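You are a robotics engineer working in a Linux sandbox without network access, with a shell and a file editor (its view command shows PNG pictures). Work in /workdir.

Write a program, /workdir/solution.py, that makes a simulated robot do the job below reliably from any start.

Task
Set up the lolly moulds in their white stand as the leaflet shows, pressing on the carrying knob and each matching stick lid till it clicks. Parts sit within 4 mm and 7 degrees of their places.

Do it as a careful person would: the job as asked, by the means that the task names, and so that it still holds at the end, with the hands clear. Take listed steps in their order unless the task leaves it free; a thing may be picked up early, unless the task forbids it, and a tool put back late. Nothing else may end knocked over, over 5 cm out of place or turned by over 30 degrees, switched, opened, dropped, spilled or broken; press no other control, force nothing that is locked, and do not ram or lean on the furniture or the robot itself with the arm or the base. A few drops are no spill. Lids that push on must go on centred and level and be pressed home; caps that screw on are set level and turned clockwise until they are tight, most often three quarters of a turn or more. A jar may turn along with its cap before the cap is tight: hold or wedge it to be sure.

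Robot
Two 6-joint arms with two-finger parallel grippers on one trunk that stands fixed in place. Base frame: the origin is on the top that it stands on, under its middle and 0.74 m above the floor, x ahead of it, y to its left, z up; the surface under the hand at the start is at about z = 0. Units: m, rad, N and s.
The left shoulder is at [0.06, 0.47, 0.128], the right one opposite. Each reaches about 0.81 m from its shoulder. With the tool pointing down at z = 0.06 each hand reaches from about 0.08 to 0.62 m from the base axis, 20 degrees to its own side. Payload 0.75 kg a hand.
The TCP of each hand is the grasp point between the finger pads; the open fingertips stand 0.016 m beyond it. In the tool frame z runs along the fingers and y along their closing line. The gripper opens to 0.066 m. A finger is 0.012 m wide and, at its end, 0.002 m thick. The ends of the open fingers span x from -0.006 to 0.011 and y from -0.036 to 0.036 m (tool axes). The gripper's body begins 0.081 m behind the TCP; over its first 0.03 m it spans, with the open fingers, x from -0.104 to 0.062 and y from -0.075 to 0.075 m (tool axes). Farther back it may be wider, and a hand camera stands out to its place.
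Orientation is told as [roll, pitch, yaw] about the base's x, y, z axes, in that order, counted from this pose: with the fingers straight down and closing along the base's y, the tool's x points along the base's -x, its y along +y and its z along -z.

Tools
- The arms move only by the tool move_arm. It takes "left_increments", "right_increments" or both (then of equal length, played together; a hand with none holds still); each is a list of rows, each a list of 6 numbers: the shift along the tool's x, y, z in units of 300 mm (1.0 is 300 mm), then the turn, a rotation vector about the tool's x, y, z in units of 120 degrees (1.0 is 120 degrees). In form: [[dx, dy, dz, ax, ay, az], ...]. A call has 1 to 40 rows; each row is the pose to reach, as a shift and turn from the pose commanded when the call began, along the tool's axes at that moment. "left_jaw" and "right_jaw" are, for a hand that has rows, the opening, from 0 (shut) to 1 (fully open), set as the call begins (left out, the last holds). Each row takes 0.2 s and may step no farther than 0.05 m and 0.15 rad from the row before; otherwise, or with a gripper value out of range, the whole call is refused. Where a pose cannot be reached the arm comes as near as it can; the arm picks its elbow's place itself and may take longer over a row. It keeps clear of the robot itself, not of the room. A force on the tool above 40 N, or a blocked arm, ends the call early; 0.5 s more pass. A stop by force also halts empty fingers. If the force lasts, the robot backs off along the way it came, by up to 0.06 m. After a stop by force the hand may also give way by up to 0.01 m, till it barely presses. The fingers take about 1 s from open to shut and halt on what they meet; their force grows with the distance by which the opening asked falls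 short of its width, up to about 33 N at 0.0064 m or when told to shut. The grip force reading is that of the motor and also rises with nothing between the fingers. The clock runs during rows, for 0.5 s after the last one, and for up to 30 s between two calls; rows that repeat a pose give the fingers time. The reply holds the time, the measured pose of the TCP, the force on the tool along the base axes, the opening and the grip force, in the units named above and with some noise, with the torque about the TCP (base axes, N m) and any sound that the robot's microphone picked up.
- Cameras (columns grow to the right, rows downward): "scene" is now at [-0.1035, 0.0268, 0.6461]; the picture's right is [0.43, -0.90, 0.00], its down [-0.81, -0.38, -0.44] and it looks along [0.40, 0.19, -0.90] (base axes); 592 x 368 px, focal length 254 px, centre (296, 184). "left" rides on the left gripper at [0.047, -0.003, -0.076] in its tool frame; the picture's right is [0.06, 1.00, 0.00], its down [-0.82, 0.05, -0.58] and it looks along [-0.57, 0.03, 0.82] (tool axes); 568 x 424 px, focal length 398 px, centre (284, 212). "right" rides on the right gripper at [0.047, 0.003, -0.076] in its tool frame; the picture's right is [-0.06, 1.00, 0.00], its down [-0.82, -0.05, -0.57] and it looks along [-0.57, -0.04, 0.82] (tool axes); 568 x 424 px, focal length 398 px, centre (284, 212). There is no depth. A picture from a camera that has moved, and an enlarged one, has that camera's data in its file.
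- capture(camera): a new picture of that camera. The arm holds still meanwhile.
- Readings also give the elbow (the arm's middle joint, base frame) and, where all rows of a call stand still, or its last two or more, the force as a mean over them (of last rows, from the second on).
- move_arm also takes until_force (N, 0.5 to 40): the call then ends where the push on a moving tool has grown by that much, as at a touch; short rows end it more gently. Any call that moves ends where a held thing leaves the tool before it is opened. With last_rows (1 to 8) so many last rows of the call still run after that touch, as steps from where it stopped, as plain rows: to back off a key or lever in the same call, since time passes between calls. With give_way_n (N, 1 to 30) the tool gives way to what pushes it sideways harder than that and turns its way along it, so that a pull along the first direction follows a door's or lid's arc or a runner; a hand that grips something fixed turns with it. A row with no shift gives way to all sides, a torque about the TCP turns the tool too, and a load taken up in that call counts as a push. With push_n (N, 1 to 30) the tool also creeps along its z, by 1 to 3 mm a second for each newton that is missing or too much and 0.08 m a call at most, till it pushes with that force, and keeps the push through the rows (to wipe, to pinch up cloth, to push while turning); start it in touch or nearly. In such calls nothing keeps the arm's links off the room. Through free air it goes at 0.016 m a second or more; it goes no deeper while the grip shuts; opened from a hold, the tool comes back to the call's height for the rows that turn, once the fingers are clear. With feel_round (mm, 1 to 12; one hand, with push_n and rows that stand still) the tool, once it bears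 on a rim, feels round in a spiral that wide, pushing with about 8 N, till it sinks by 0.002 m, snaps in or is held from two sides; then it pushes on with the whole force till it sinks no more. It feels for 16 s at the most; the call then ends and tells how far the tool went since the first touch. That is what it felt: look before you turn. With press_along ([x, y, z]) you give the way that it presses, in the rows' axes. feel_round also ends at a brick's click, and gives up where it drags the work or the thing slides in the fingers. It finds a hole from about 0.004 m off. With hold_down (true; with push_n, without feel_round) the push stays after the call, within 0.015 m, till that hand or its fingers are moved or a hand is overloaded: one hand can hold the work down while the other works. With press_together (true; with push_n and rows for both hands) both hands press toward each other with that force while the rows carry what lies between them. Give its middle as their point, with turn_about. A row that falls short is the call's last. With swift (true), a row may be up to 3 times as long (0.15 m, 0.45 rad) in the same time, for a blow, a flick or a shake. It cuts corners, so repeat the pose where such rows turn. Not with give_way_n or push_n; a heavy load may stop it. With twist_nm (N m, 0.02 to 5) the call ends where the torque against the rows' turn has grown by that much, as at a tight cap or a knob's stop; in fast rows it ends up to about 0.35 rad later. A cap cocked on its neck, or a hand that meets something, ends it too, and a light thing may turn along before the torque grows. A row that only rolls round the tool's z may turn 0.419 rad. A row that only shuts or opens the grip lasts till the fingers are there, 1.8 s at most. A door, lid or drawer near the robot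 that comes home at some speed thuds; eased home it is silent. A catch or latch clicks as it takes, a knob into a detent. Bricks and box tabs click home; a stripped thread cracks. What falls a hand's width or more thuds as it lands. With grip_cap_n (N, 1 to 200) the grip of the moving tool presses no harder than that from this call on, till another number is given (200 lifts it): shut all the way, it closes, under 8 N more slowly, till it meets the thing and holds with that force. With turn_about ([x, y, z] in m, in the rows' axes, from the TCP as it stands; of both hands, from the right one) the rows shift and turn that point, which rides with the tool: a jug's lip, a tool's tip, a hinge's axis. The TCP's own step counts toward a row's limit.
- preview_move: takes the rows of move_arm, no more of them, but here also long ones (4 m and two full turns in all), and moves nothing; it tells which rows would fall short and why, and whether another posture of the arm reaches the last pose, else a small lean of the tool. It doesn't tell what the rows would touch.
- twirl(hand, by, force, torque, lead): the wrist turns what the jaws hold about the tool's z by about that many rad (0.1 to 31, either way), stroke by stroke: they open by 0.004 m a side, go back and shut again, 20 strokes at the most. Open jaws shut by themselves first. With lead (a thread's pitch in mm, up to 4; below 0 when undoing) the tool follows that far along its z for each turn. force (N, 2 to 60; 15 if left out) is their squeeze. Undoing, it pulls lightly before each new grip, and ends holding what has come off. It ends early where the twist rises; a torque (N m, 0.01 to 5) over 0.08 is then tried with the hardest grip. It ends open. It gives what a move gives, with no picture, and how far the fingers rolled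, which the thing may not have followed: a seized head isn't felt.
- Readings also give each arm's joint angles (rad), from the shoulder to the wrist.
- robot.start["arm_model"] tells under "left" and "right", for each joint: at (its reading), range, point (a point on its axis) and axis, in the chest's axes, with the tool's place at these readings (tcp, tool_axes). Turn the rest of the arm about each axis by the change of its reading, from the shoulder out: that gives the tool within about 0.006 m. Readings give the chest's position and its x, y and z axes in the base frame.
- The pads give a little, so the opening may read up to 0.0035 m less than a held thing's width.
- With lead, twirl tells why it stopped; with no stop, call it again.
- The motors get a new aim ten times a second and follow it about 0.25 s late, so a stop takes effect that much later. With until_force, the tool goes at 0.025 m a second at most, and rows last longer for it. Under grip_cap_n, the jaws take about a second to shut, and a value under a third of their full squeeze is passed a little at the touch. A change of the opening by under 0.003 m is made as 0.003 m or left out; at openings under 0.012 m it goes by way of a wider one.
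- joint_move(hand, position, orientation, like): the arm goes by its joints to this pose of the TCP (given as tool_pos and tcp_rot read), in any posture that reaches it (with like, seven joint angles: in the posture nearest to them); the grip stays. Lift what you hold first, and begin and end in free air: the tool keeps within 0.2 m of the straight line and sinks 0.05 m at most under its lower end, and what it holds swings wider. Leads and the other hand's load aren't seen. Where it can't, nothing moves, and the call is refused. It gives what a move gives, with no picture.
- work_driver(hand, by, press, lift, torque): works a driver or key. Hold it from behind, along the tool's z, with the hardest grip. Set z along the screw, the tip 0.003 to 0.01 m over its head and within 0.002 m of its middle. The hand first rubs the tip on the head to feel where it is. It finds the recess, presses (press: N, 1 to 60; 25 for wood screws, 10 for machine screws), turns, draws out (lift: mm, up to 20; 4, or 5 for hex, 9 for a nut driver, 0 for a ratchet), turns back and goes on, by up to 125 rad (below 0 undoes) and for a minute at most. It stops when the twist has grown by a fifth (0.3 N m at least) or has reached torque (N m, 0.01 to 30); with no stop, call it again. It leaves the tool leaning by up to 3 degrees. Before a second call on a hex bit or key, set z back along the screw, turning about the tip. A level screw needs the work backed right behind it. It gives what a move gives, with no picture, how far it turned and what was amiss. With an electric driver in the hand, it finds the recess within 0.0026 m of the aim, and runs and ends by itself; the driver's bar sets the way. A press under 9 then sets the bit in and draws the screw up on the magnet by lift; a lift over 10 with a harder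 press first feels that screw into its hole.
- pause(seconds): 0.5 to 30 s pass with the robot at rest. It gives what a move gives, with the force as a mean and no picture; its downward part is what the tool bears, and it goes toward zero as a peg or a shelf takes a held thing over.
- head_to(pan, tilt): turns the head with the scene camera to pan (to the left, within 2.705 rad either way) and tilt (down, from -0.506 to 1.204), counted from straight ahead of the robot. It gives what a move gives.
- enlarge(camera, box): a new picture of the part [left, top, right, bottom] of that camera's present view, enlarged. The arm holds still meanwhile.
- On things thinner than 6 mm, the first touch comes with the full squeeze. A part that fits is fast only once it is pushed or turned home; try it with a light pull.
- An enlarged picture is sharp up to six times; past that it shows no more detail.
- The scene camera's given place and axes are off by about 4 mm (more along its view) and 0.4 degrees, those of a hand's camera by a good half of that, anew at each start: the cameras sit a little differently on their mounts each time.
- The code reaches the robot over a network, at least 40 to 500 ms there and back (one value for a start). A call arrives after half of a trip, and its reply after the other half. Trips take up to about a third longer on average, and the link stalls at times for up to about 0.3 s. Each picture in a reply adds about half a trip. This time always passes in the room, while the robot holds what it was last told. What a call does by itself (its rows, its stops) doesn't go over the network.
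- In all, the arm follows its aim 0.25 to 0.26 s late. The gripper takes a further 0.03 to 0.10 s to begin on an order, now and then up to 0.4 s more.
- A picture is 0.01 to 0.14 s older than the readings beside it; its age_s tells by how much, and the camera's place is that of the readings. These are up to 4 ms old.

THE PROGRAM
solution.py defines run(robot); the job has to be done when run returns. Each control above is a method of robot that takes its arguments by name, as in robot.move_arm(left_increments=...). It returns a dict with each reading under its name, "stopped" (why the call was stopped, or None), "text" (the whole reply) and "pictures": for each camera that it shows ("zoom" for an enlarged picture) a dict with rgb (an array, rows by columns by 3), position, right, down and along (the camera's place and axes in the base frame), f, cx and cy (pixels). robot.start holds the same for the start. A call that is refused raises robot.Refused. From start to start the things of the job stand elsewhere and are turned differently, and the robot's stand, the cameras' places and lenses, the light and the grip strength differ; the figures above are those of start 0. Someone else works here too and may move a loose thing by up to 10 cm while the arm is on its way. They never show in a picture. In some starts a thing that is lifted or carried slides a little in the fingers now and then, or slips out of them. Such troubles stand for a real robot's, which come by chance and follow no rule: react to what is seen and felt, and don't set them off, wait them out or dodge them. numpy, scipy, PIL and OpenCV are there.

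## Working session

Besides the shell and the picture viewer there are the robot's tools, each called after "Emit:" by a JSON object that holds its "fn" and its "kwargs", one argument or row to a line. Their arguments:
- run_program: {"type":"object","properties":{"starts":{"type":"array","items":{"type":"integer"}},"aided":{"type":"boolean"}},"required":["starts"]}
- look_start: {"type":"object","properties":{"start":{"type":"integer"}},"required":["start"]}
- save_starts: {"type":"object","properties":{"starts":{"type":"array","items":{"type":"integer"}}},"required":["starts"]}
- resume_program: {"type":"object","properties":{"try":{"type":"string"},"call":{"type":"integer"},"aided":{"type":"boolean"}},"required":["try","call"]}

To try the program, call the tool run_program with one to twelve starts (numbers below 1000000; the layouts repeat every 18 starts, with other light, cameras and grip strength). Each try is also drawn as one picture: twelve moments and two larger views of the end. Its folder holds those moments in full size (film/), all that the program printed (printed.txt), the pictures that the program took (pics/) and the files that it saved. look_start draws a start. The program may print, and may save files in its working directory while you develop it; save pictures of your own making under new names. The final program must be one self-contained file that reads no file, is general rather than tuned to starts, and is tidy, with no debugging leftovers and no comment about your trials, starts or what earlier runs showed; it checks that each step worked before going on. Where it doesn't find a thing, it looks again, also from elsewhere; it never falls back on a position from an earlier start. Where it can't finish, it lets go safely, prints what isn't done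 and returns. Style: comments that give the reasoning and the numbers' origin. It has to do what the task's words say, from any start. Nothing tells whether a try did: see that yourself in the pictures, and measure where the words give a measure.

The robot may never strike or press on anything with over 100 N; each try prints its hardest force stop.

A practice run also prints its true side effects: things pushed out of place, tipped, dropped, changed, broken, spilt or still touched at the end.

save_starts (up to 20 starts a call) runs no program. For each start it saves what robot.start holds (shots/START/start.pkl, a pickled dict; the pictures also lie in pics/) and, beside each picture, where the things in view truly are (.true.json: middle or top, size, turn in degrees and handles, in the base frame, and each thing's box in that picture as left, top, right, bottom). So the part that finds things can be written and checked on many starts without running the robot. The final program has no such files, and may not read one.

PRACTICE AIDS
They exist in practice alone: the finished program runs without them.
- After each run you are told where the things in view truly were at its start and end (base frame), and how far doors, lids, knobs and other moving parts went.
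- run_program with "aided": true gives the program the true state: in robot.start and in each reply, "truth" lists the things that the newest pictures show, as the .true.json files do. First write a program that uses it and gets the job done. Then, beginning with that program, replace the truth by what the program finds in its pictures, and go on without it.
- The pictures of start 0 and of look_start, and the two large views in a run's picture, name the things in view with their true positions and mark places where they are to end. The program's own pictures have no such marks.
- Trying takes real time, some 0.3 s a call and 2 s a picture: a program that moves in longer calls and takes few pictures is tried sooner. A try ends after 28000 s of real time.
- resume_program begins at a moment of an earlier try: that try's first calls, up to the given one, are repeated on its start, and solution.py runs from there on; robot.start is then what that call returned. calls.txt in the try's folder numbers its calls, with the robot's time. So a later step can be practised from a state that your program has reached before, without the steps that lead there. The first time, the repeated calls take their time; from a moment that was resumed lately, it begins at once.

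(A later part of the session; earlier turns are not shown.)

```bash
cd /workdir; ls; ls runs | tail -8; wc -l src/*.py dev/hooks.py; ls runs/015_start5 | head -30
```

```text
dev
pics
runs
shots
solution.py
src
start0
tmp
014_start13
014_start14
014_start15
014_start16
014_start17
014_start9
015_start16
015_start5
   183 src/p1_geom.py
   121 src/p2_shapes.py
   178 src/p3_view.py
    62 src/p4_kin.py
   436 src/p5_world.py
   214 src/p6_space.py
   372 src/p7_plan.py
   198 src/p8_arm.py
   434 src/p9_job.py
    86 dev/hooks.py
  2284 total
calls.txt
film
film.png
log.txt
o025_scene.jpg
o027_right.jpg
o029_right.jpg
o035_right.jpg
o037_right.jpg
o039_left.jpg
o041_left.jpg
o049_left.jpg
o050_right.jpg
o053_left.jpg
o055_left.jpg
o056_scene.jpg
o058_left.jpg
o059_scene.jpg
o071_left.jpg
o075_scene.jpg
o077_left.jpg
o079_left.jpg
o084_left.jpg
o086_left.jpg
o087_scene.jpg
o089_left.jpg
o090_scene.jpg
o094_left.jpg
o095_scene.jpg
o102_left.jpg
```

```bash
cd /workdir; cat src/p9_job.py
```

```text
# --------------------------------------------------------------------------------------
# The job
# --------------------------------------------------------------------------------------

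# Tool places (x, y to the arm's own side, z, yaw) for the survey: higher than anything on the
# top, and turned different ways so that the joints' offsets can be told apart.
SURVEY = ((0.30, 0.32, 0.28, 0.0), (0.36, 0.11, 0.28, 1.0), (0.20, 0.15, 0.27, -1.2))
PARKED = (0.32, 0.45, 0.35, 0.0)
SQUEEZE = {mould_kind: 22, lid_kind: 200, knob_kind: 200}  # N; the moulds have thin walls

# How far above its seat a part meets the rim of its opening: the stud, the deck, the mould.
ENTRY = {knob_kind: STUD_Z - DECK_Z, mould_kind: DECK_Z - FLOOR_Z, lid_kind: 7 * MM}
# Where a part is aimed, try by try, in case the pictures are off: at the opening, then round it.
AIMS = [(0, 0)] * 3 + [(r * np.cos(a), r * np.sin(a)) for r in (1.2 * MM, 2.2 * MM) for a in np.arange(5) * 0.8 * np.pi]
MOST_SETBACKS, MOST_CARRIES = 40, 5


def aloft(side, x, y, z, yaw):
    sign = 1 if side == "left" else -1
    outward = np.arctan2(sign * y - SHOULDER[side][1], x - SHOULDER[side][0])
    return solve_arm(side, pose(about_z(outward + sign * yaw) @ TOOL_DOWN, (x, sign * y, z)))


class Stuck(Exception):
    """The job can't be finished."""


class Job:
    def __init__(self, robot):
        self.robot, self.world, self.arms, self.tones = robot, World(robot.start), {}, {}
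        for side in SHOULDER:
            self.arms[side] = Arm(robot, self.world, side, self.arms)
        self.steps, self.carries = [], 0

    # ---- looking ----

    def view_of(self, name, picture):
        view = View(picture, name, *self.tones.get(name, ()))
        view.live, self.tones[name] = True, (view.tone,)
        if name in self.arms:
            view.read = solve_arm(name, view.T @ inv(self.world.mounts[name]))
            view.gap = self.arms[name].gap
        return view

    def hand_view(self, side):
        return self.view_of(side, self.robot.capture(camera=side)["pictures"][side])

    def enlarged(self, box):
        return self.robot.enlarge(camera="scene", box=[int(edge) for edge in box])["pictures"]["zoom"]

    def panorama(self):
        """The head's whole view, pieced together from its enlarged quarters."""
        h, w = np.array(self.robot.start["pictures"]["scene"]["rgb"].shape[:2]) // 2
        tiles = [[self.enlarged((left, top, left + w, top + h)) for left in (0, w)] for top in (0, h)]
        rgb = np.vstack([np.hstack([tile["rgb"] for tile in tiles_]) for tiles_ in tiles])
        return self.view_of("scene", {**tiles[0][0], "rgb": rgb})

    def close_up(self, point):
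        """The head's view of a point, enlarged five times."""
        plain = self.robot.start["pictures"]["scene"]
        size = np.array(plain["rgb"].shape[1::-1])
        local = carry(inv(self.world.cameras["scene"].pose()), point)
        middle = (plain["cx"], plain["cy"]) + plain["f"] * local[:2] / local[2]
        corner = np.clip(middle - size / 10, 0, size - size // 5).astype(int)
        return self.view_of("scene", self.enlarged(np.r_[corner, corner + size // 5]))

    def look(self, view):
        """Measures all known things in the view, and forgets the loose ones that have gone."""
        world = self.world
        fits = world.observe(view, world.known())
        held = self.arms[view.name].part() if view.name in self.arms else None
        if held and (held not in fits or fits[held].share < 0.65) and (found := world.regain(view, held)):
            fits[held] = found
        for thing in world.known():
            if thing not in fits and thing.carrier is None and world.refutes(view, thing):
                world.put(thing, None)
        return fits

    def confirm(self, arm, thing):
        """Makes sure that a thing is still where the hand is about to go."""
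        def seen(fits):
            return any(other is thing or other.carrier is thing for other in fits)

        if not seen(self.look(self.hand_view(arm.side))):
            if not (thing.placed() and seen(self.look(self.close_up(thing.middle())))):
                if thing.carrier is None:
                    self.world.put(thing, None)
                raise Setback(f"the {thing} isn't where it was")

    def lost(self):
        return [thing for thing in self.world.things if thing.T is None]

    def scan(self, view):
        self.look(view)
        self.world.search(view, rare=True)

    def find_lost(self):
        """Looks for what is lost: by the head, with the hands out of its way, then by the hands'
        cameras, first where it was and then all over the top."""
        self.scan(self.panorama())
        if self.lost():
            self.park()
            self.scan(self.panorama())
        for thing in self.lost():
            place = np.r_[thing.former[:2, 3], 0] if thing.former is not None else np.array([0.3, 0, 0])
            for side in sorted(self.arms, key=lambda side: np.linalg.norm(place - SHOULDER[side])):
                near = [next(vantages(self.world, side, place, 0.33, yaw), None) for yaw in (0, 1.5, -1.5)]
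                for q in near + [aloft(side, *spot) for spot in SURVEY]:
                    if thing.T is None and q is not None:
                        self.arms[side].travel(q)
                        self.scan(self.hand_view(side))
                self.park(side)

    def park(self, *sides):
        for side in sides or self.arms:
            goal = aloft(side, *PARKED)
            if np.abs(self.arms[side].q - goal).max() > 0.15:
                self.arms[side].travel(goal)

    def survey(self):
        world = self.world
        for side, arm in self.arms.items():
            # Nothing is known yet, so the hands first rise over everything.
            outward = unit((arm.pose()[:3, 3] - SHOULDER[side])[:2])
            x, y = SHOULDER[side][:2] + 0.3 * outward
            arm.follow([aloft(side, x, abs(y), 0.3, 0), aloft(side, *PARKED)])
        self.robot.head_to(pan=0.12, tilt=1.0)
        views = [self.panorama()]
        world.cameras["scene"].T = views[0].T
        for side, arm in self.arms.items():
            for place in SURVEY:
                arm.follow([aloft(side, *place)])
                views.append(self.hand_view(side))
            arm.follow([aloft(side, *PARKED)])
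        reads = {side: arm.tool.read for side, arm in self.arms.items()}
        for view in views:
            view.live = False
        world.search(views[0])
        world.calibrate(views)
        for view in views[1:]:
            world.search(view, views)
        world.enter(views[0])
        world.relief.leaflets, world.relief.walls = find_leaflets(views[0], world.known()), find_walls(views[0])
        for view in views:
            world.enter(view)
            world.relief.carve(view, world.known())
        for side, arm in self.arms.items():
            arm.tool.read = reads[side]

    # ---- handling ----

    def close_in(self, arm, part, G):
        """Brings the open fingers round the part, to G in its axes, looking again on the way."""
        arm.escape = arm.pose()
        arm.slide(back(part.pose() @ G, 0.033))
        self.look(self.hand_view(arm.side))
        if not part.placed():
            raise Setback(f"the {part} has gone")
        arm.settle(back(part.pose() @ G, 0.031), within=1.2 * MM)
        arm.slide(part.pose() @ G, pace=SLOW)
        arm.settle(part.pose() @ G, within=1.5 * MM)

    def shut(self, arm, part, grip):
        arm.grip = grip
        arm.jaws(0, grip_cap_n=SQUEEZE[part.kind])
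        if not arm.grips():
            raise Setback(f"the fingers shut to {arm.gap / MM:.0f} mm on the {part}")

    def close_on(self, arm, part, grip, G):
        """Shuts the fingers, which stand at G in the part's axes, and books the part as held."""
        self.shut(arm, part, grip)
        # The pads centre the part and turn its faces square to them.
        held = inv(arm.pose()) @ part.pose() @ G
        held = pose(turn(np.cross(held[:3, 1], Y))[:3, :3] @ held[:3, :3], held[:3, 3] * (1, 0, 1)) @ inv(grip.G)
        L = lever(held[:3, 3])
        doubt = variance((1.5 * MM, 0.3 * MM, 1.5 * MM), (1 * DEG, 2.5 * DEG, 1.5 * DEG))
        self.world.put(part, arm.pose() @ held, arm.tool, L @ doubt @ L.T)

    def check_hold(self, arm):
        if not arm.grips():
            raise Setback(f"the {arm.part()} has slipped from the {arm.side} hand")
        return self.look(self.hand_view(arm.side))

    def let_go(self, arm):
        arm.escape = back(arm.pose(), 0.06)
        arm.jaws(arm.grip.gap(14 * MM))
        arm.grip = None
        arm.slide(arm.escape)
        arm.escape = None

    def pick(self, part, step):
        arm, planned = self.arms[step.side], part.pose()
        self.park(OTHER[step.side])
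        arm.travel(reach(arm.side, back(planned @ step.G, step.far)), step.gap)
        part.failed.append((step.side, step.grip))  # till it has worked
        self.confirm(arm, part)
        distance, angle = apart(planned @ step.G, part.pose() @ step.G)
        if distance > 8 * MM or angle > 8 * DEG and part.kind is not knob_kind:
            raise Setback(f"the {part} has been moved")
        self.close_in(arm, part, step.G)
        self.close_on(arm, part, step.grip, step.G)
        moved = arm.pose() @ inv(planned @ step.G)
        arm.slide(*[moved @ T for T in step.out], free=False)
        arm.escape = None
        self.check_hold(arm)
        part.failed.pop()

    def take_over(self, part, step):
        taker, giver = self.arms[step.side], self.arms[OTHER[step.side]]
        self.park(taker.side)
        giver.travel(reach(giver.side, step.place @ inv(part.T)))
        self.check_hold(giver)
        taker.travel(solve_arm(taker.side, back(part.pose() @ step.turned.G, HAND_BACK)), step.grip.gap())
        self.look(self.hand_view(taker.side))
        self.close_in(taker, part, step.turned.G)
        self.close_on(taker, part, step.grip, step.turned.G)
        taker.escape, giver.escape = None, back(giver.pose(), HAND_BACK)
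        giver.jaws(giver.grip.gap())
        giver.grip = None
        giver.slide(giver.escape)
        giver.escape = None
        self.check_hold(taker)
        self.look(self.hand_view(giver.side))

    def lay(self, arm):
        """Lays the held part on a free spot."""
        part = arm.part()
        T = laying(self.world, part, arm.side)
        if T is None:
            raise Stuck(f"no room to lay the {part} down")
        self.park(OTHER[arm.side])
        arm.travel(reach(arm.side, back(T, LOOK_BACKS[1])))
        arm.escape = arm.pose()
        arm.slide(T, pace=SLOW, free=False)
        self.world.put(part, None)  # it may topple or roll, so it is sought afresh
        part.failed = []
        self.let_go(arm)

    def put(self, part, step, seat):
        arm, world, entry = self.arms[step.side], self.world, ENTRY[part.kind]

        def above(height, aim=(0, 0)):
            """The tool pose that holds the part upright over its seat."""
            S = seat.pose()
            return shift(*(S[:3, 3] + (*aim, height))) @ turn(Z, yaw_of(S)) @ step.spin @ inv(part.T)

        def height():
            return part.pose()[2, 3] - seat.pose()[2, 3]

        def look_closely():
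            self.check_hold(arm)
            if world.stand.placed():
                self.look(self.close_up(part.pose()[:3, 3] + (0, 0, 0.01)))
            if not world.stand.placed():
                raise Setback("the stand has gone")

        self.park(OTHER[step.side])
        hover = solve_arm(arm.side, above(HOVER[part.kind]))
        arm.travel(None if hover is None else raised(arm.side, hover))
        self.confirm(arm, world.stand)
        arm.travel(solve_arm(arm.side, above(HOVER[part.kind])))
        look_closely()
        arm.escape, arm.clicked = above(HOVER[part.kind]), False
        arm.settle(above(HOVER[part.kind]), part.T[:3, 3], Z, within=2.5 * MM)
        for aim in AIMS:
            arm.slide(above(entry + 5 * MM, aim), pace=SLOW)
            look_closely()
            # The shoulder will lower the part on an arc, which has to pass through the opening.
            arc = unit(arm.motions(part.T[:3, 3])[:3, 1])
            arm.settle(shift(*(arc * 5 * MM / arc[2])) @ above(entry, aim), part.T[:3, 3], arc, within=0.55 * MM)
            if arm.sink(part.T[:3, 3], seat.pose()[2, 3] + entry - 3.5 * MM):
                break
            world.loosen(part, part.play() / 25)
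            look_closely()
            arm.slide(above(entry + 11 * MM), pace=SLOW, free=False)
        else:
            raise Setback(f"the {part} doesn't find its opening")

        # From here on the opening guides the part, and the stand gives way to it.
        offset = (part.pose() - seat.pose())[:2, 3]
        world.loosen(world.stand, variance((1.5 * MM, 1.5 * MM, 0), (0, 0, 1 * DEG)))
        arm.slide(above(step.short + (part.kind is mould_kind) * 1.5 * MM, offset), pace=SLOW, free=False)
        if part.kind is not mould_kind:
            arm.press(above(0), part.T[:3, 3])
            arm.relax()
            if not arm.clicked:
                raise Setback(f"the {part} doesn't click")
        else:
            world.loosen(part, part.play() / 25)
            look_closely()
            if height() > step.short + 8 * MM:
                raise Setback(f"the {part} is stuck in its slot")
        snug = variance(0.7 * MM, 1.5 * DEG if part.kind is mould_kind else 0.7 * DEG)
        world.put(part, seat.pose() @ step.spin, seat.base(), snug)
        seat.part = part
        self.let_go(arm)
        self.look(self.hand_view(arm.side))

    def carry_stand(self, step):
        arm, stand, knob = self.arms[step.side], self.world.stand, self.world.knob
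        self.carries += 1
        self.park(OTHER[step.side])
        arm.travel(reach(arm.side, back(knob.pose() @ step.G, LOOK_BACKS[1])), step.gap)
        self.confirm(arm, stand)
        self.close_in(arm, knob, step.G)
        self.shut(arm, knob, step.grip)
        T, arm.escape = arm.pose(), None
        try:
            arm.slide(shift(0, 0, 8 * MM) @ T, shift(*step.move + (0, 0, 8 * MM)) @ T, shift(*step.move) @ T,
                      pace=SLOW, free=False)
        finally:
            stand.T = shift(*(arm.pose() - T)[:2, 3], 0) @ stand.T
            self.world.loosen(stand, stand.play())
            self.let_go(arm)
        self.confirm(arm, stand)

    # ---- deciding ----

    def open_seats(self):
        return [seat for seats in self.steps for seat in seats if seat.part is None]

    def make_room(self, worth, wanted=()):
        """Carries the stand aside if that gains enough; True if it did."""
        if self.world.knob.seated() and self.carries < MOST_CARRIES:
            for gain, move in better_places(self.world, self.open_seats(), wanted)[:25]:
                if gain > worth and (step := carrying(self.world, move)):
                    self.carry_stand(step)
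                    return True
        return False

    def take(self, seats):
        """Picks up a part for one of the seats or, if none can go in yet, clears the way."""
        world = self.world
        if self.make_room(1.5):
            return
        loose, wanted, awkward = [thing for thing in world.known() if thing.loose()], [], []
        for seat in seats:
            parts = [part for part in loose if seat.suits(part)]
            seat.endings = endings_for(world, parts[0], seat.pose()) if parts else {}
            if not any(seat.endings.values()):
                wanted += [world.stand] * bool(parts)
                continue
            wanted += parts
            plans = [(sum(step.cost for step in steps), steps, part) for part in parts
                     if (steps := plan(world, part, seat.pose(), seat.endings))]
            for _, steps, part in sorted(plans, key=lambda option: option[0]):
                if steps[-1].action == "put":
                    return self.pick(part, steps[0])
                awkward.append((part, steps[0]))
        if not wanted:
            raise Setback(f"no {seats[0]} is to be seen")
        if awkward:
            return self.pick(*awkward[0])
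        if self.make_room(-1.0, wanted):
            return
        distances = {thing: min(other.shape.distance(carry(inv(other.pose()), thing.kind.skin)).min() for other in wanted)
                     for thing in loose if thing not in wanted}
        for thing in sorted(distances, key=distances.get):
            if distances[thing] < 0.08 and (steps := plan(world, thing, None, {})):
                self.pick(thing, steps[0])
                return self.lay(self.arms[steps[0].side])
        raise Stuck(f"the hands find no way to the {wanted[0]}")

    def pass_on(self, arm, seats):
        """Takes the held part one step nearer to its seat."""
        part = arm.part()
        seat = next((seat for seat in seats if seat.suits(part)), None)
        if seat is None or seat.tries >= 3:  # a new grip may do what this one couldn't
            if seat:
                seat.tries = 0
            return self.lay(arm)
        held = arm.side, Grip(inv(part.T), arm.grip.width, final=arm.grip.final)
        step = plan(self.world, part, seat.pose(), seat.endings, held)[1]
        if step.action == "put":
            seat.tries += 1
            self.put(part, step, seat)
        elif step.action == "take":
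            self.take_over(part, step)
        else:
            self.lay(arm)

    def recover(self):
        """Finds out what the hands still hold, and draws them back the way they came."""
        for arm in self.arms.values():
            if arm.part():
                arm.jaws(0)
                if not arm.grips():
                    self.world.put(arm.part(), None)
            if arm.grip and not arm.part():
                arm.jaws(max(arm.grip.gap(14 * MM), min(arm.gap + 8 * MM, FULL_GAP)))
                arm.grip = None
        for arm in sorted(self.arms.values(), key=lambda arm: arm.part() is not None):
            escape, arm.escape = arm.escape, None
            if escape is not None:
                arm.slide(escape, free=False)
            if arm.part():
                self.check_hold(arm)

    def advance(self):
        holding = [arm for arm in self.arms.values() if arm.part()]
        if not holding or not self.world.stand.placed():
            self.find_lost()
        if not self.world.stand.placed():
            raise Setback("the stand isn't to be seen")
        self.steps = self.steps or leaflet_steps(self.world.stand)
        seats = next(filter(None, ([seat for seat in seats if seat.part is None] for seats in self.steps)))
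        if holding:
            self.pass_on(holding[0], seats)
        else:
            self.take(seats)

    def work(self):
        self.survey()
        setbacks, upset = 0, False
        while not self.steps or self.open_seats():
            try:
                if upset:
                    self.recover()
                upset = False
                self.advance()
            except Setback as why:
                setbacks, upset = setbacks + 1, True
                if setbacks > MOST_SETBACKS:
                    raise Stuck(why) from why
        self.park()


def run(robot):
    try:
        Job(robot).work()
    except (Stuck, Setback) as why:
        print("Not done:", why)
```

```bash
cd /workdir; cat src/p8_arm.py; cat dev/hooks.py
```

```text
# --------------------------------------------------------------------------------------
# Moving a soft arm. Goals are true joint angles; commands allow for offsets, sag and friction
# --------------------------------------------------------------------------------------

ROW_SHIFT, ROW_TURN, MOST_ROWS = 0.3, 120 * DEG, 40  # the units and the limit of move_arm
FAST, SLOW = 0.04, 0.008                             # m a row; a row takes 0.2 s

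# A joint rests SAG per metre of the hand's leverage below its command, and trails a moving
# command by DRAG, plus DRAG_LOADED per metre of leverage (rad). These and the joints'
# STIFFNESS (N m a rad) are fitted to the arms' readings.
SAG = np.array([0, 38, 33, 88, 71, 0]) * 1e-3
DRAG = np.array([4.7, 0, 7.6, 1.6, 1.5, 3.9]) * 1e-3
DRAG_LOADED = np.array([0, 24, 0, 0, 0, 0]) * 1e-3
STIFFNESS = np.array([68, 195, 170, 39, 39, 20])


def leverage(side, q):
    tool, points, axes = chain(side, q)
    return -np.cross(axes, carry(tool, (0, 0, -0.11)) - points)[:, 2]


def trail(side, q, heading):
    """Reading less command, for joints that last moved in the directions 'heading'."""
    arm = leverage(side, q)
    return SAG * arm - heading * (DRAG + DRAG_LOADED * np.abs(arm))


def row(aim, T):
    step = inv(aim) @ T
    return [float(value) for value in np.r_[step[:3, 3] / ROW_SHIFT, rotvec(step) / ROW_TURN]]


class Setback(Exception):
    """A step didn't work as meant; the job looks again and tries anew."""


class Arm:
    """aim: the pose last commanded, which rows count from. heading: the way each joint last
    moved. escape: where to draw back to if the present step goes wrong."""

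    def __init__(self, robot, world, side, arms):
        self.robot, self.world, self.side, self.arms = robot, world, side, arms
        self.tool, self.heading = world.tools[side], np.zeros(6)
        self.grip, self.escape, self.clicked = None, None, False
        self.note(robot.start)
        self.aim = chain(side, self.command_for(self.q))[0]

    def note(self, reply):
        self.tool.read = solve_arm(self.side, read_pose(reply, self.side))
        self.force, self.gap = np.array(reply[self.side + "_force"]), reply[self.side + "_finger_gap"]
        self.world.set_gap(self.side, self.gap)

    @property
    def q(self):
        return self.tool.read + self.tool.offset

    def pose(self):
        return self.tool.pose()

    def part(self):
        return next((thing for thing in self.world.known() if thing.carrier is self.tool), None)

    def grips(self):
        """Is the part between the pads? They give a little, and it may sit askew."""
        return -5 * MM < self.gap - self.grip.width < 5 * MM

    def send(self, poses, jaw=None, **options):
        """One call of move_arm, through commanded poses."""
        options[self.side + "_increments"] = [row(self.aim, T) for T in poses]
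        if jaw is not None:
            options[self.side + "_jaw"] = float(np.clip(jaw / FULL_GAP, 0, 1))
        try:
            reply = self.robot.move_arm(**options)
        except self.robot.Refused as refusal:
            raise Setback(f"a move of the {self.side} arm was refused: {refusal}") from refusal
        for arm in self.arms.values():
            arm.note(reply)
        self.clicked |= any(word in str(reply.get("heard")) for word in ("snap", "click"))
        self.aim = poses[-1]
        if reply["stopped"]:
            self.aim, self.heading = read_pose(reply, self.side), np.zeros(6)
            raise Setback(f"the {self.side} arm was {reply['stopped']}")

    def steer(self, commands, pace, rests=1, **options):
        """Sends rows that lead through commanded joint angles, and rows to come to rest in."""
        commands = [solve_arm(self.side, self.aim)] + commands
        fine = [chain(self.side, a + (b - a) * k / count)[0] for a, b in zip(commands, commands[1:])
                for count in [int(np.abs(b - a).max() / 0.01) + 1] for k in range(1, count + 1)]
        poses = [self.aim]
        for T, after in zip(fine, fine[1:]):
            distance, angle = apart(poses[-1], after)
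            if distance > pace or angle > 3.3 * pace:
                poses.append(T)
        poses = poses[1:] + [fine[-1]] * (1 + rests)
        for first in range(0, len(poses), MOST_ROWS):
            self.send(poses[first:first + MOST_ROWS], **options)

    def nudge(self, step):
        """Changes the joints' commands by a step; those left at zero stay stuck where they are."""
        self.heading = np.where(step != 0, np.sign(step), self.heading)
        self.steer([solve_arm(self.side, self.aim) + step], SLOW / 2, rests=0)

    def command_for(self, q):
        read = q - self.tool.offset
        return read - trail(self.side, read, self.heading)

    def follow(self, goals, pace=FAST, free=True, **options):
        """Moves through true joint angles. free: nothing will be touched, so what the arm
        ends short of its goal can be put down to its joints."""
        begin, commands = self.q, []
        for here, goal in zip([begin] + goals, goals):
            # Friction is taken up before a leg, so that all joints set off together.
            self.heading = np.where(np.abs(goal - here) > 0.0015, np.sign(goal - here), self.heading)
            commands += [self.command_for(here), self.command_for(goal)]
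        self.steer(commands, pace, **options)
        if free:
            missed = np.where(np.abs(self.q - begin) > 0.002, 0.7, 0.5) * (self.q - goals[-1])
            self.aim = chain(self.side, commands[-1] + missed)[0]
        if np.abs(self.q - begin).max() > 0.3:
            self.world.drift(self.side)

    def travel(self, goal, gap=None):
        """Goes to true joint angles through free air."""
        if goal is None:
            raise Setback(f"the {self.side} arm can't reach")
        self.escape = None
        self.follow(route(self.world, self.side, self.q, goal, max(gap or 0, self.gap)), jaw=gap)

    def slide(self, *poses, pace=2 * SLOW, **options):
        """Moves the tool in straight lines through true poses."""
        goals, here = [], self.pose()
        for T in poses:
            move = between(here, T)
            count = int(max(np.linalg.norm(move[:3]) / 0.02, np.linalg.norm(move[3:]) / 0.08)) + 1
            goals += [solve_arm(self.side, nudged(here, move * k / count)) for k in range(1, count + 1)]
            here = T
        if any(q is None for q in goals) or np.abs(np.diff([self.q] + goals, axis=0)).max() > 1.5:
            raise Setback(f"the {self.side} arm can't reach")
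        self.follow(goals, pace, **options)

    def motions(self, point):
        """How each joint shifts and turns a point of the tool (tool axes)."""
        return lever(self.pose()[:3, :3] @ point) @ jacobian(self.side, self.q)

    def settle(self, T, point=(0, 0, 0), axis=None, within=1.0 * MM):
        """Brings a point (tool axes) onto the line along 'axis' through its place at pose T. The
        last of the error is left to the wrist. It sticks and slips by about 1 mm at the
        fingers, so each nudge is a fresh draw, and the demand eases as they go on."""
        axis = T[:3, 2] if axis is None else axis
        across = np.eye(3) - np.outer(axis, axis)
        for attempt in range(9):
            miss, twist = carry(T, point) - carry(self.pose(), point), between(self.pose(), T)[3:]
            if attempt < 4 and (np.linalg.norm(miss) > 3.5 * MM or np.linalg.norm(twist) > 1.5 * DEG):
                self.slide(T, pace=SLOW)
            elif np.linalg.norm(across @ miss) > within * (1 + attempt / 8):
                J = self.motions(point)[:, 3:]
                # A degree of tilt counts as much as half a millimetre.
                step = np.linalg.lstsq(np.vstack([across @ J[:3], 0.03 * J[3:]]),
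                                       np.r_[across @ miss, 0.03 * twist], rcond=None)[0]
                self.nudge(np.r_[0, 0, 0, 0.8 * step.clip(-0.03, 0.03)])
            else:
                break

    def sink(self, point, level):
        """Lowers a point of the tool to a level by the shoulder alone, so that no other joint
        slips. False if it lands on something first: the shoulder then lags its command."""
        rate, begin, lead = self.motions(point)[2, 1], carry(self.pose(), point)[2], 0.0
        slack = 2 * np.abs(trail(self.side, self.q, 1) - trail(self.side, self.q, 0))[1] * (self.heading[1] < 0)
        while (height := carry(self.pose(), point)[2]) > level:
            if lead - (begin - height) > 4 * MM:
                return False
            step = max(height - level + 0.7 * MM, 2 * MM)
            self.nudge((slack - step / rate) * np.eye(6)[1])
            lead, slack = lead + step, 0.0
        return True

    def jaws(self, gap, **options):
        self.send([self.aim] * 2, jaw=gap, **options)

    def press(self, T, point):
        """Pushes straight down at a point of the tool, harder and harder till it clicks, and
        keeps the tool turned as in T. A command that merely lay lower would bend the wrist, so
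        each joint gets the lead that its share of the force needs. The robot stops at 40 N."""
        self.heading[:], righting = 0, np.zeros(3)
        for force in range(10, 47, 4):
            if self.clicked or np.linalg.norm(self.force) > 33:
                break
            J, twist = self.motions(point), between(self.pose(), T)[3:]
            righting += 0.4 * twist
            self.steer([self.command_for(self.q) - J[2] * force / STIFFNESS
                        + np.linalg.solve(J, np.r_[0, 0, 0, righting + twist / 2])], SLOW, rests=2)

    def relax(self):
        """Takes all load off the tool, leaving it where it is."""
        self.heading[:] = 0
        self.steer([self.command_for(self.q)], SLOW)


# ======== development hooks (not part of the final program) ========
import pickle, time, traceback
np.set_printoptions(precision=1, suppress=True, linewidth=200)
_log = open('log.txt', 'w', buffering=1); _moves = []; _t0 = time.time(); _st = {'calls': 0}
def log(*a): print('[%d %.0fs]' % (_st['calls'], time.time() - _t0), *a, file=_log)
def desc(st):
    g = st.grip; G = g.G; p = carry(G, [0.002, 0, 0.006]) * 1000
    return f"{st.action[0:2]}{st.side[0].upper()}(z{p[2]:.0f} w{g.width*1000:.0f} a{angle_between(G[:3,2],-Z)/DEG:.0f} c{st.cost:.1f}" + (f" out{len(st.out)}" if st.action == 'pick' and len(st.out) > 1 else '') + (f" s{st.short*1000:.0f}" if st.action == 'put' and st.short else '') + ')'
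class _Robot:
    def __init__(s, r): s.r = r; s.start = r.start; s.Refused = r.Refused; s.truth = None
    def __getattr__(s, n):
        f = getattr(s.r, n)
        def g(**k):
            rep = f(**k); _st['calls'] += 1
            if rep.get('truth'): _st['truth'] = rep['truth']
            special = {a: b for a, b in k.items() if 'increments' not in a and a not in ('camera', 'box')}
            if n == 'move_arm':
                extra = [l for l in rep['text'].split('\n') if l.split(':')[0] not in rep and l.strip()]
                if rep['stopped'] or extra or 'heard' in rep:
                    side = 'left' if 'left_increments' in k else 'right'
                    log('   reply', rep['stopped'], 'F', np.array(rep[side + '_force']), {a: b for a, b in rep.items() if a not in s.start and 'mean' not in a and 'allow' not in a})
            return rep
        return g
def _wrap(cls, name, before=None, after=None):
    f = getattr(cls, name)
    def g(self, *a, **k):
        c = before(self, *a, **k) if before else None
        r = f(self, *a, **k)
        if after: after(self, r, c, *a, **k)
        return r
    setattr(cls, name, g)
def _after_follow(arm, r, q0, goals, pace=FAST, free=True, **k):
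    e = between(chain(arm.side, goals[-1])[0], arm.pose())
    if VERBOSE: log('     mv', arm.side[0], 'len %.0f' % (1000 * apart(chain(arm.side, q0)[0], chain(arm.side, goals[-1])[0])[0]), 'err', e[:3] * 1000, '%.1fdeg' % (np.linalg.norm(e[3:]) / DEG), 'F', arm.force)
_wrap(Arm, 'follow', lambda arm, *a, **k: arm.q.copy(), _after_follow)
def _rel(arm):
    part, seat = arm.part(), _st.get('seat')
    if part is None or seat is None: return ''
    S = seat.pose(); d = inv(S) @ part.pose()
    return f'at {d[:3,3]*1000} tilt {rotvec(d @ turn(Z, -yaw_of(d)))[:2]/DEG} yaw {((yaw_of(d)/DEG+90)%180-90):.1f}'
def _after_send(arm, r, c, poses, jaw=None, **k):
    if _st.get('press'): log('     press F', arm.force, _rel(arm), 'CLICK' if arm.clicked else '')
_wrap(Arm, 'send', None, _after_send)
_wrap(Arm, 'press', lambda arm, T, *a: (log('     before press', arm.force, _rel(arm), arm.clicked), _st.update(press=[T])), lambda *a: _st.update(press=None))
_wrap(Arm, 'sink', lambda arm, *a: _rel(arm), lambda arm, r, c, *a: log('   SINK', r, c, '->', _rel(arm), 'F', arm.force))
_wrap(Arm, 'jaws', None, lambda arm, r, c, gap, **k: log('     jaws', arm.side[0], gap, '-> %.1f' % (arm.gap * 1000)))
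_wrap(World, 'regain', lambda w, v, t: t.T.copy(), lambda w, r, c, v, t: log('   regain', t, r and '%.2f' % r.share, between(c, t.T)[:3] * 1000, between(c, t.T)[3:] / DEG))
_wrap(World, 'search', lambda w, *a, **k: [t for t in w.things if t.T is None], lambda w, r, c, v, *a, **k: c and v.live and log('   search', v.name, [(str(t), t.T is not None and (t.middle() * 1000).round()) for t in c]))
def _draw(v, world, fits):
    im = v.rgb.clip(0, 255).astype(np.uint8)
    for t in world.known():
        P, _, _, s = t.shape.outline(carry(inv(t.pose()), v.eye)); W = carry(t.pose(), P); ok = v.shows(W, 2)
        for u, w in v.project(W[ok]).astype(int): im[w, u - 1:u + 1] = (0, 255, 0) if t in fits else (255, 0, 0)
    cv2.imwrite('o%03d_%s.jpg' % (_st['calls'], v.name), im[:, :, ::-1])
def _after_look(job, fits, before, view, *a, **k):
    out = []
    for t, T in before.items():
        if t.T is None: out.append(f'{t} LOST'); continue
        if not t.placed(): continue
        d = between(T, t.T)
        if isinstance(t.carrier, Tool) or t is _st.get('part') or (t in fits and not fits[t].stayed):
            out.append(f"{t}: " + (f"{fits[t].share:.2f} {'' if fits[t].stayed else 'MOVED'} {d[:3]*1000}{d[3:]/DEG}" if t in fits else 'unseen'))
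    log('   look', view.name, len(fits), 'S' if job.world.stand in fits else '', '; '.join(out)); _draw(view, job.world, fits)
def _state(w): return dict(P=w.P.astype(np.float32), mounts=w.mounts, bodies=[(None if b.T is None else b.T.copy(), w.bodies.index(b.carrier) if b.carrier else None) for b in w.bodies], tools={s: (t.read.copy(), t.offset.copy()) for s, t in w.tools.items()}, leaflets=w.relief.leaflets)
def _before_look(job, view, *a, **k):
    if DUMP: pickle.dump(dict(world=_state(job.world), pic={**view.pic, 'rgb': cv2.imencode('.png', view.pic['rgb'])[1]}, tone=view.tone, name=view.name, read=getattr(view, 'read', None), gap=getattr(view, 'gap', None), part=job.world.things.index(_st['part']) if _st.get('part') else None), open('s%03d.pkl' % _st['calls'], 'wb'))
    return {t: t.T.copy() for t in job.world.known()}
_wrap(Job, 'look', _before_look, _after_look)
_wrap(Job, 'view_of', None, lambda job, v, c, name, pic: setattr(v, 'pic', pic))
def _step(job, part, step, *a): _st['part'] = part; _st['seat'] = a[0] if a else None; log(str(part), desc(step), (part.middle() * 1000).round())
_wrap(Job, 'lay', lambda job, arm: log('LAY', arm.part()))
_wrap(Job, 'carry_stand', lambda job, st: log('CARRY', desc(st), st.move))
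for _n in ('pick', 'take_over', 'put'): _wrap(Job, _n, _step)
_wrap(Job, 'survey', None, lambda job, r, c: pickle.dump(dict(world=_state(job.world), carved=job.world.relief.carved, leaflets=job.world.relief.leaflets, walls=job.world.relief.walls), open('survey.pkl', 'wb')))
_wrap(Job, 'survey', None, lambda job, r, c: log('survey: missing', [str(t) for t in job.world.things if t.T is None], *[job.world.tools[s].offset / DEG for s in SHOULDER], 'walls', job.world.relief.walls))
_init = Setback.__init__
def _sb(self, *a): _init(self, *a); _st['press'] = None; log('SETBACK', *a)
Setback.__init__ = _sb
VERBOSE = DUMP = True
_run = run
def run(robot):
    try: _run(_Robot(robot))
    except Exception: traceback.print_exc(limit=-3); log(traceback.format_exc())
    finally: log('end')
```

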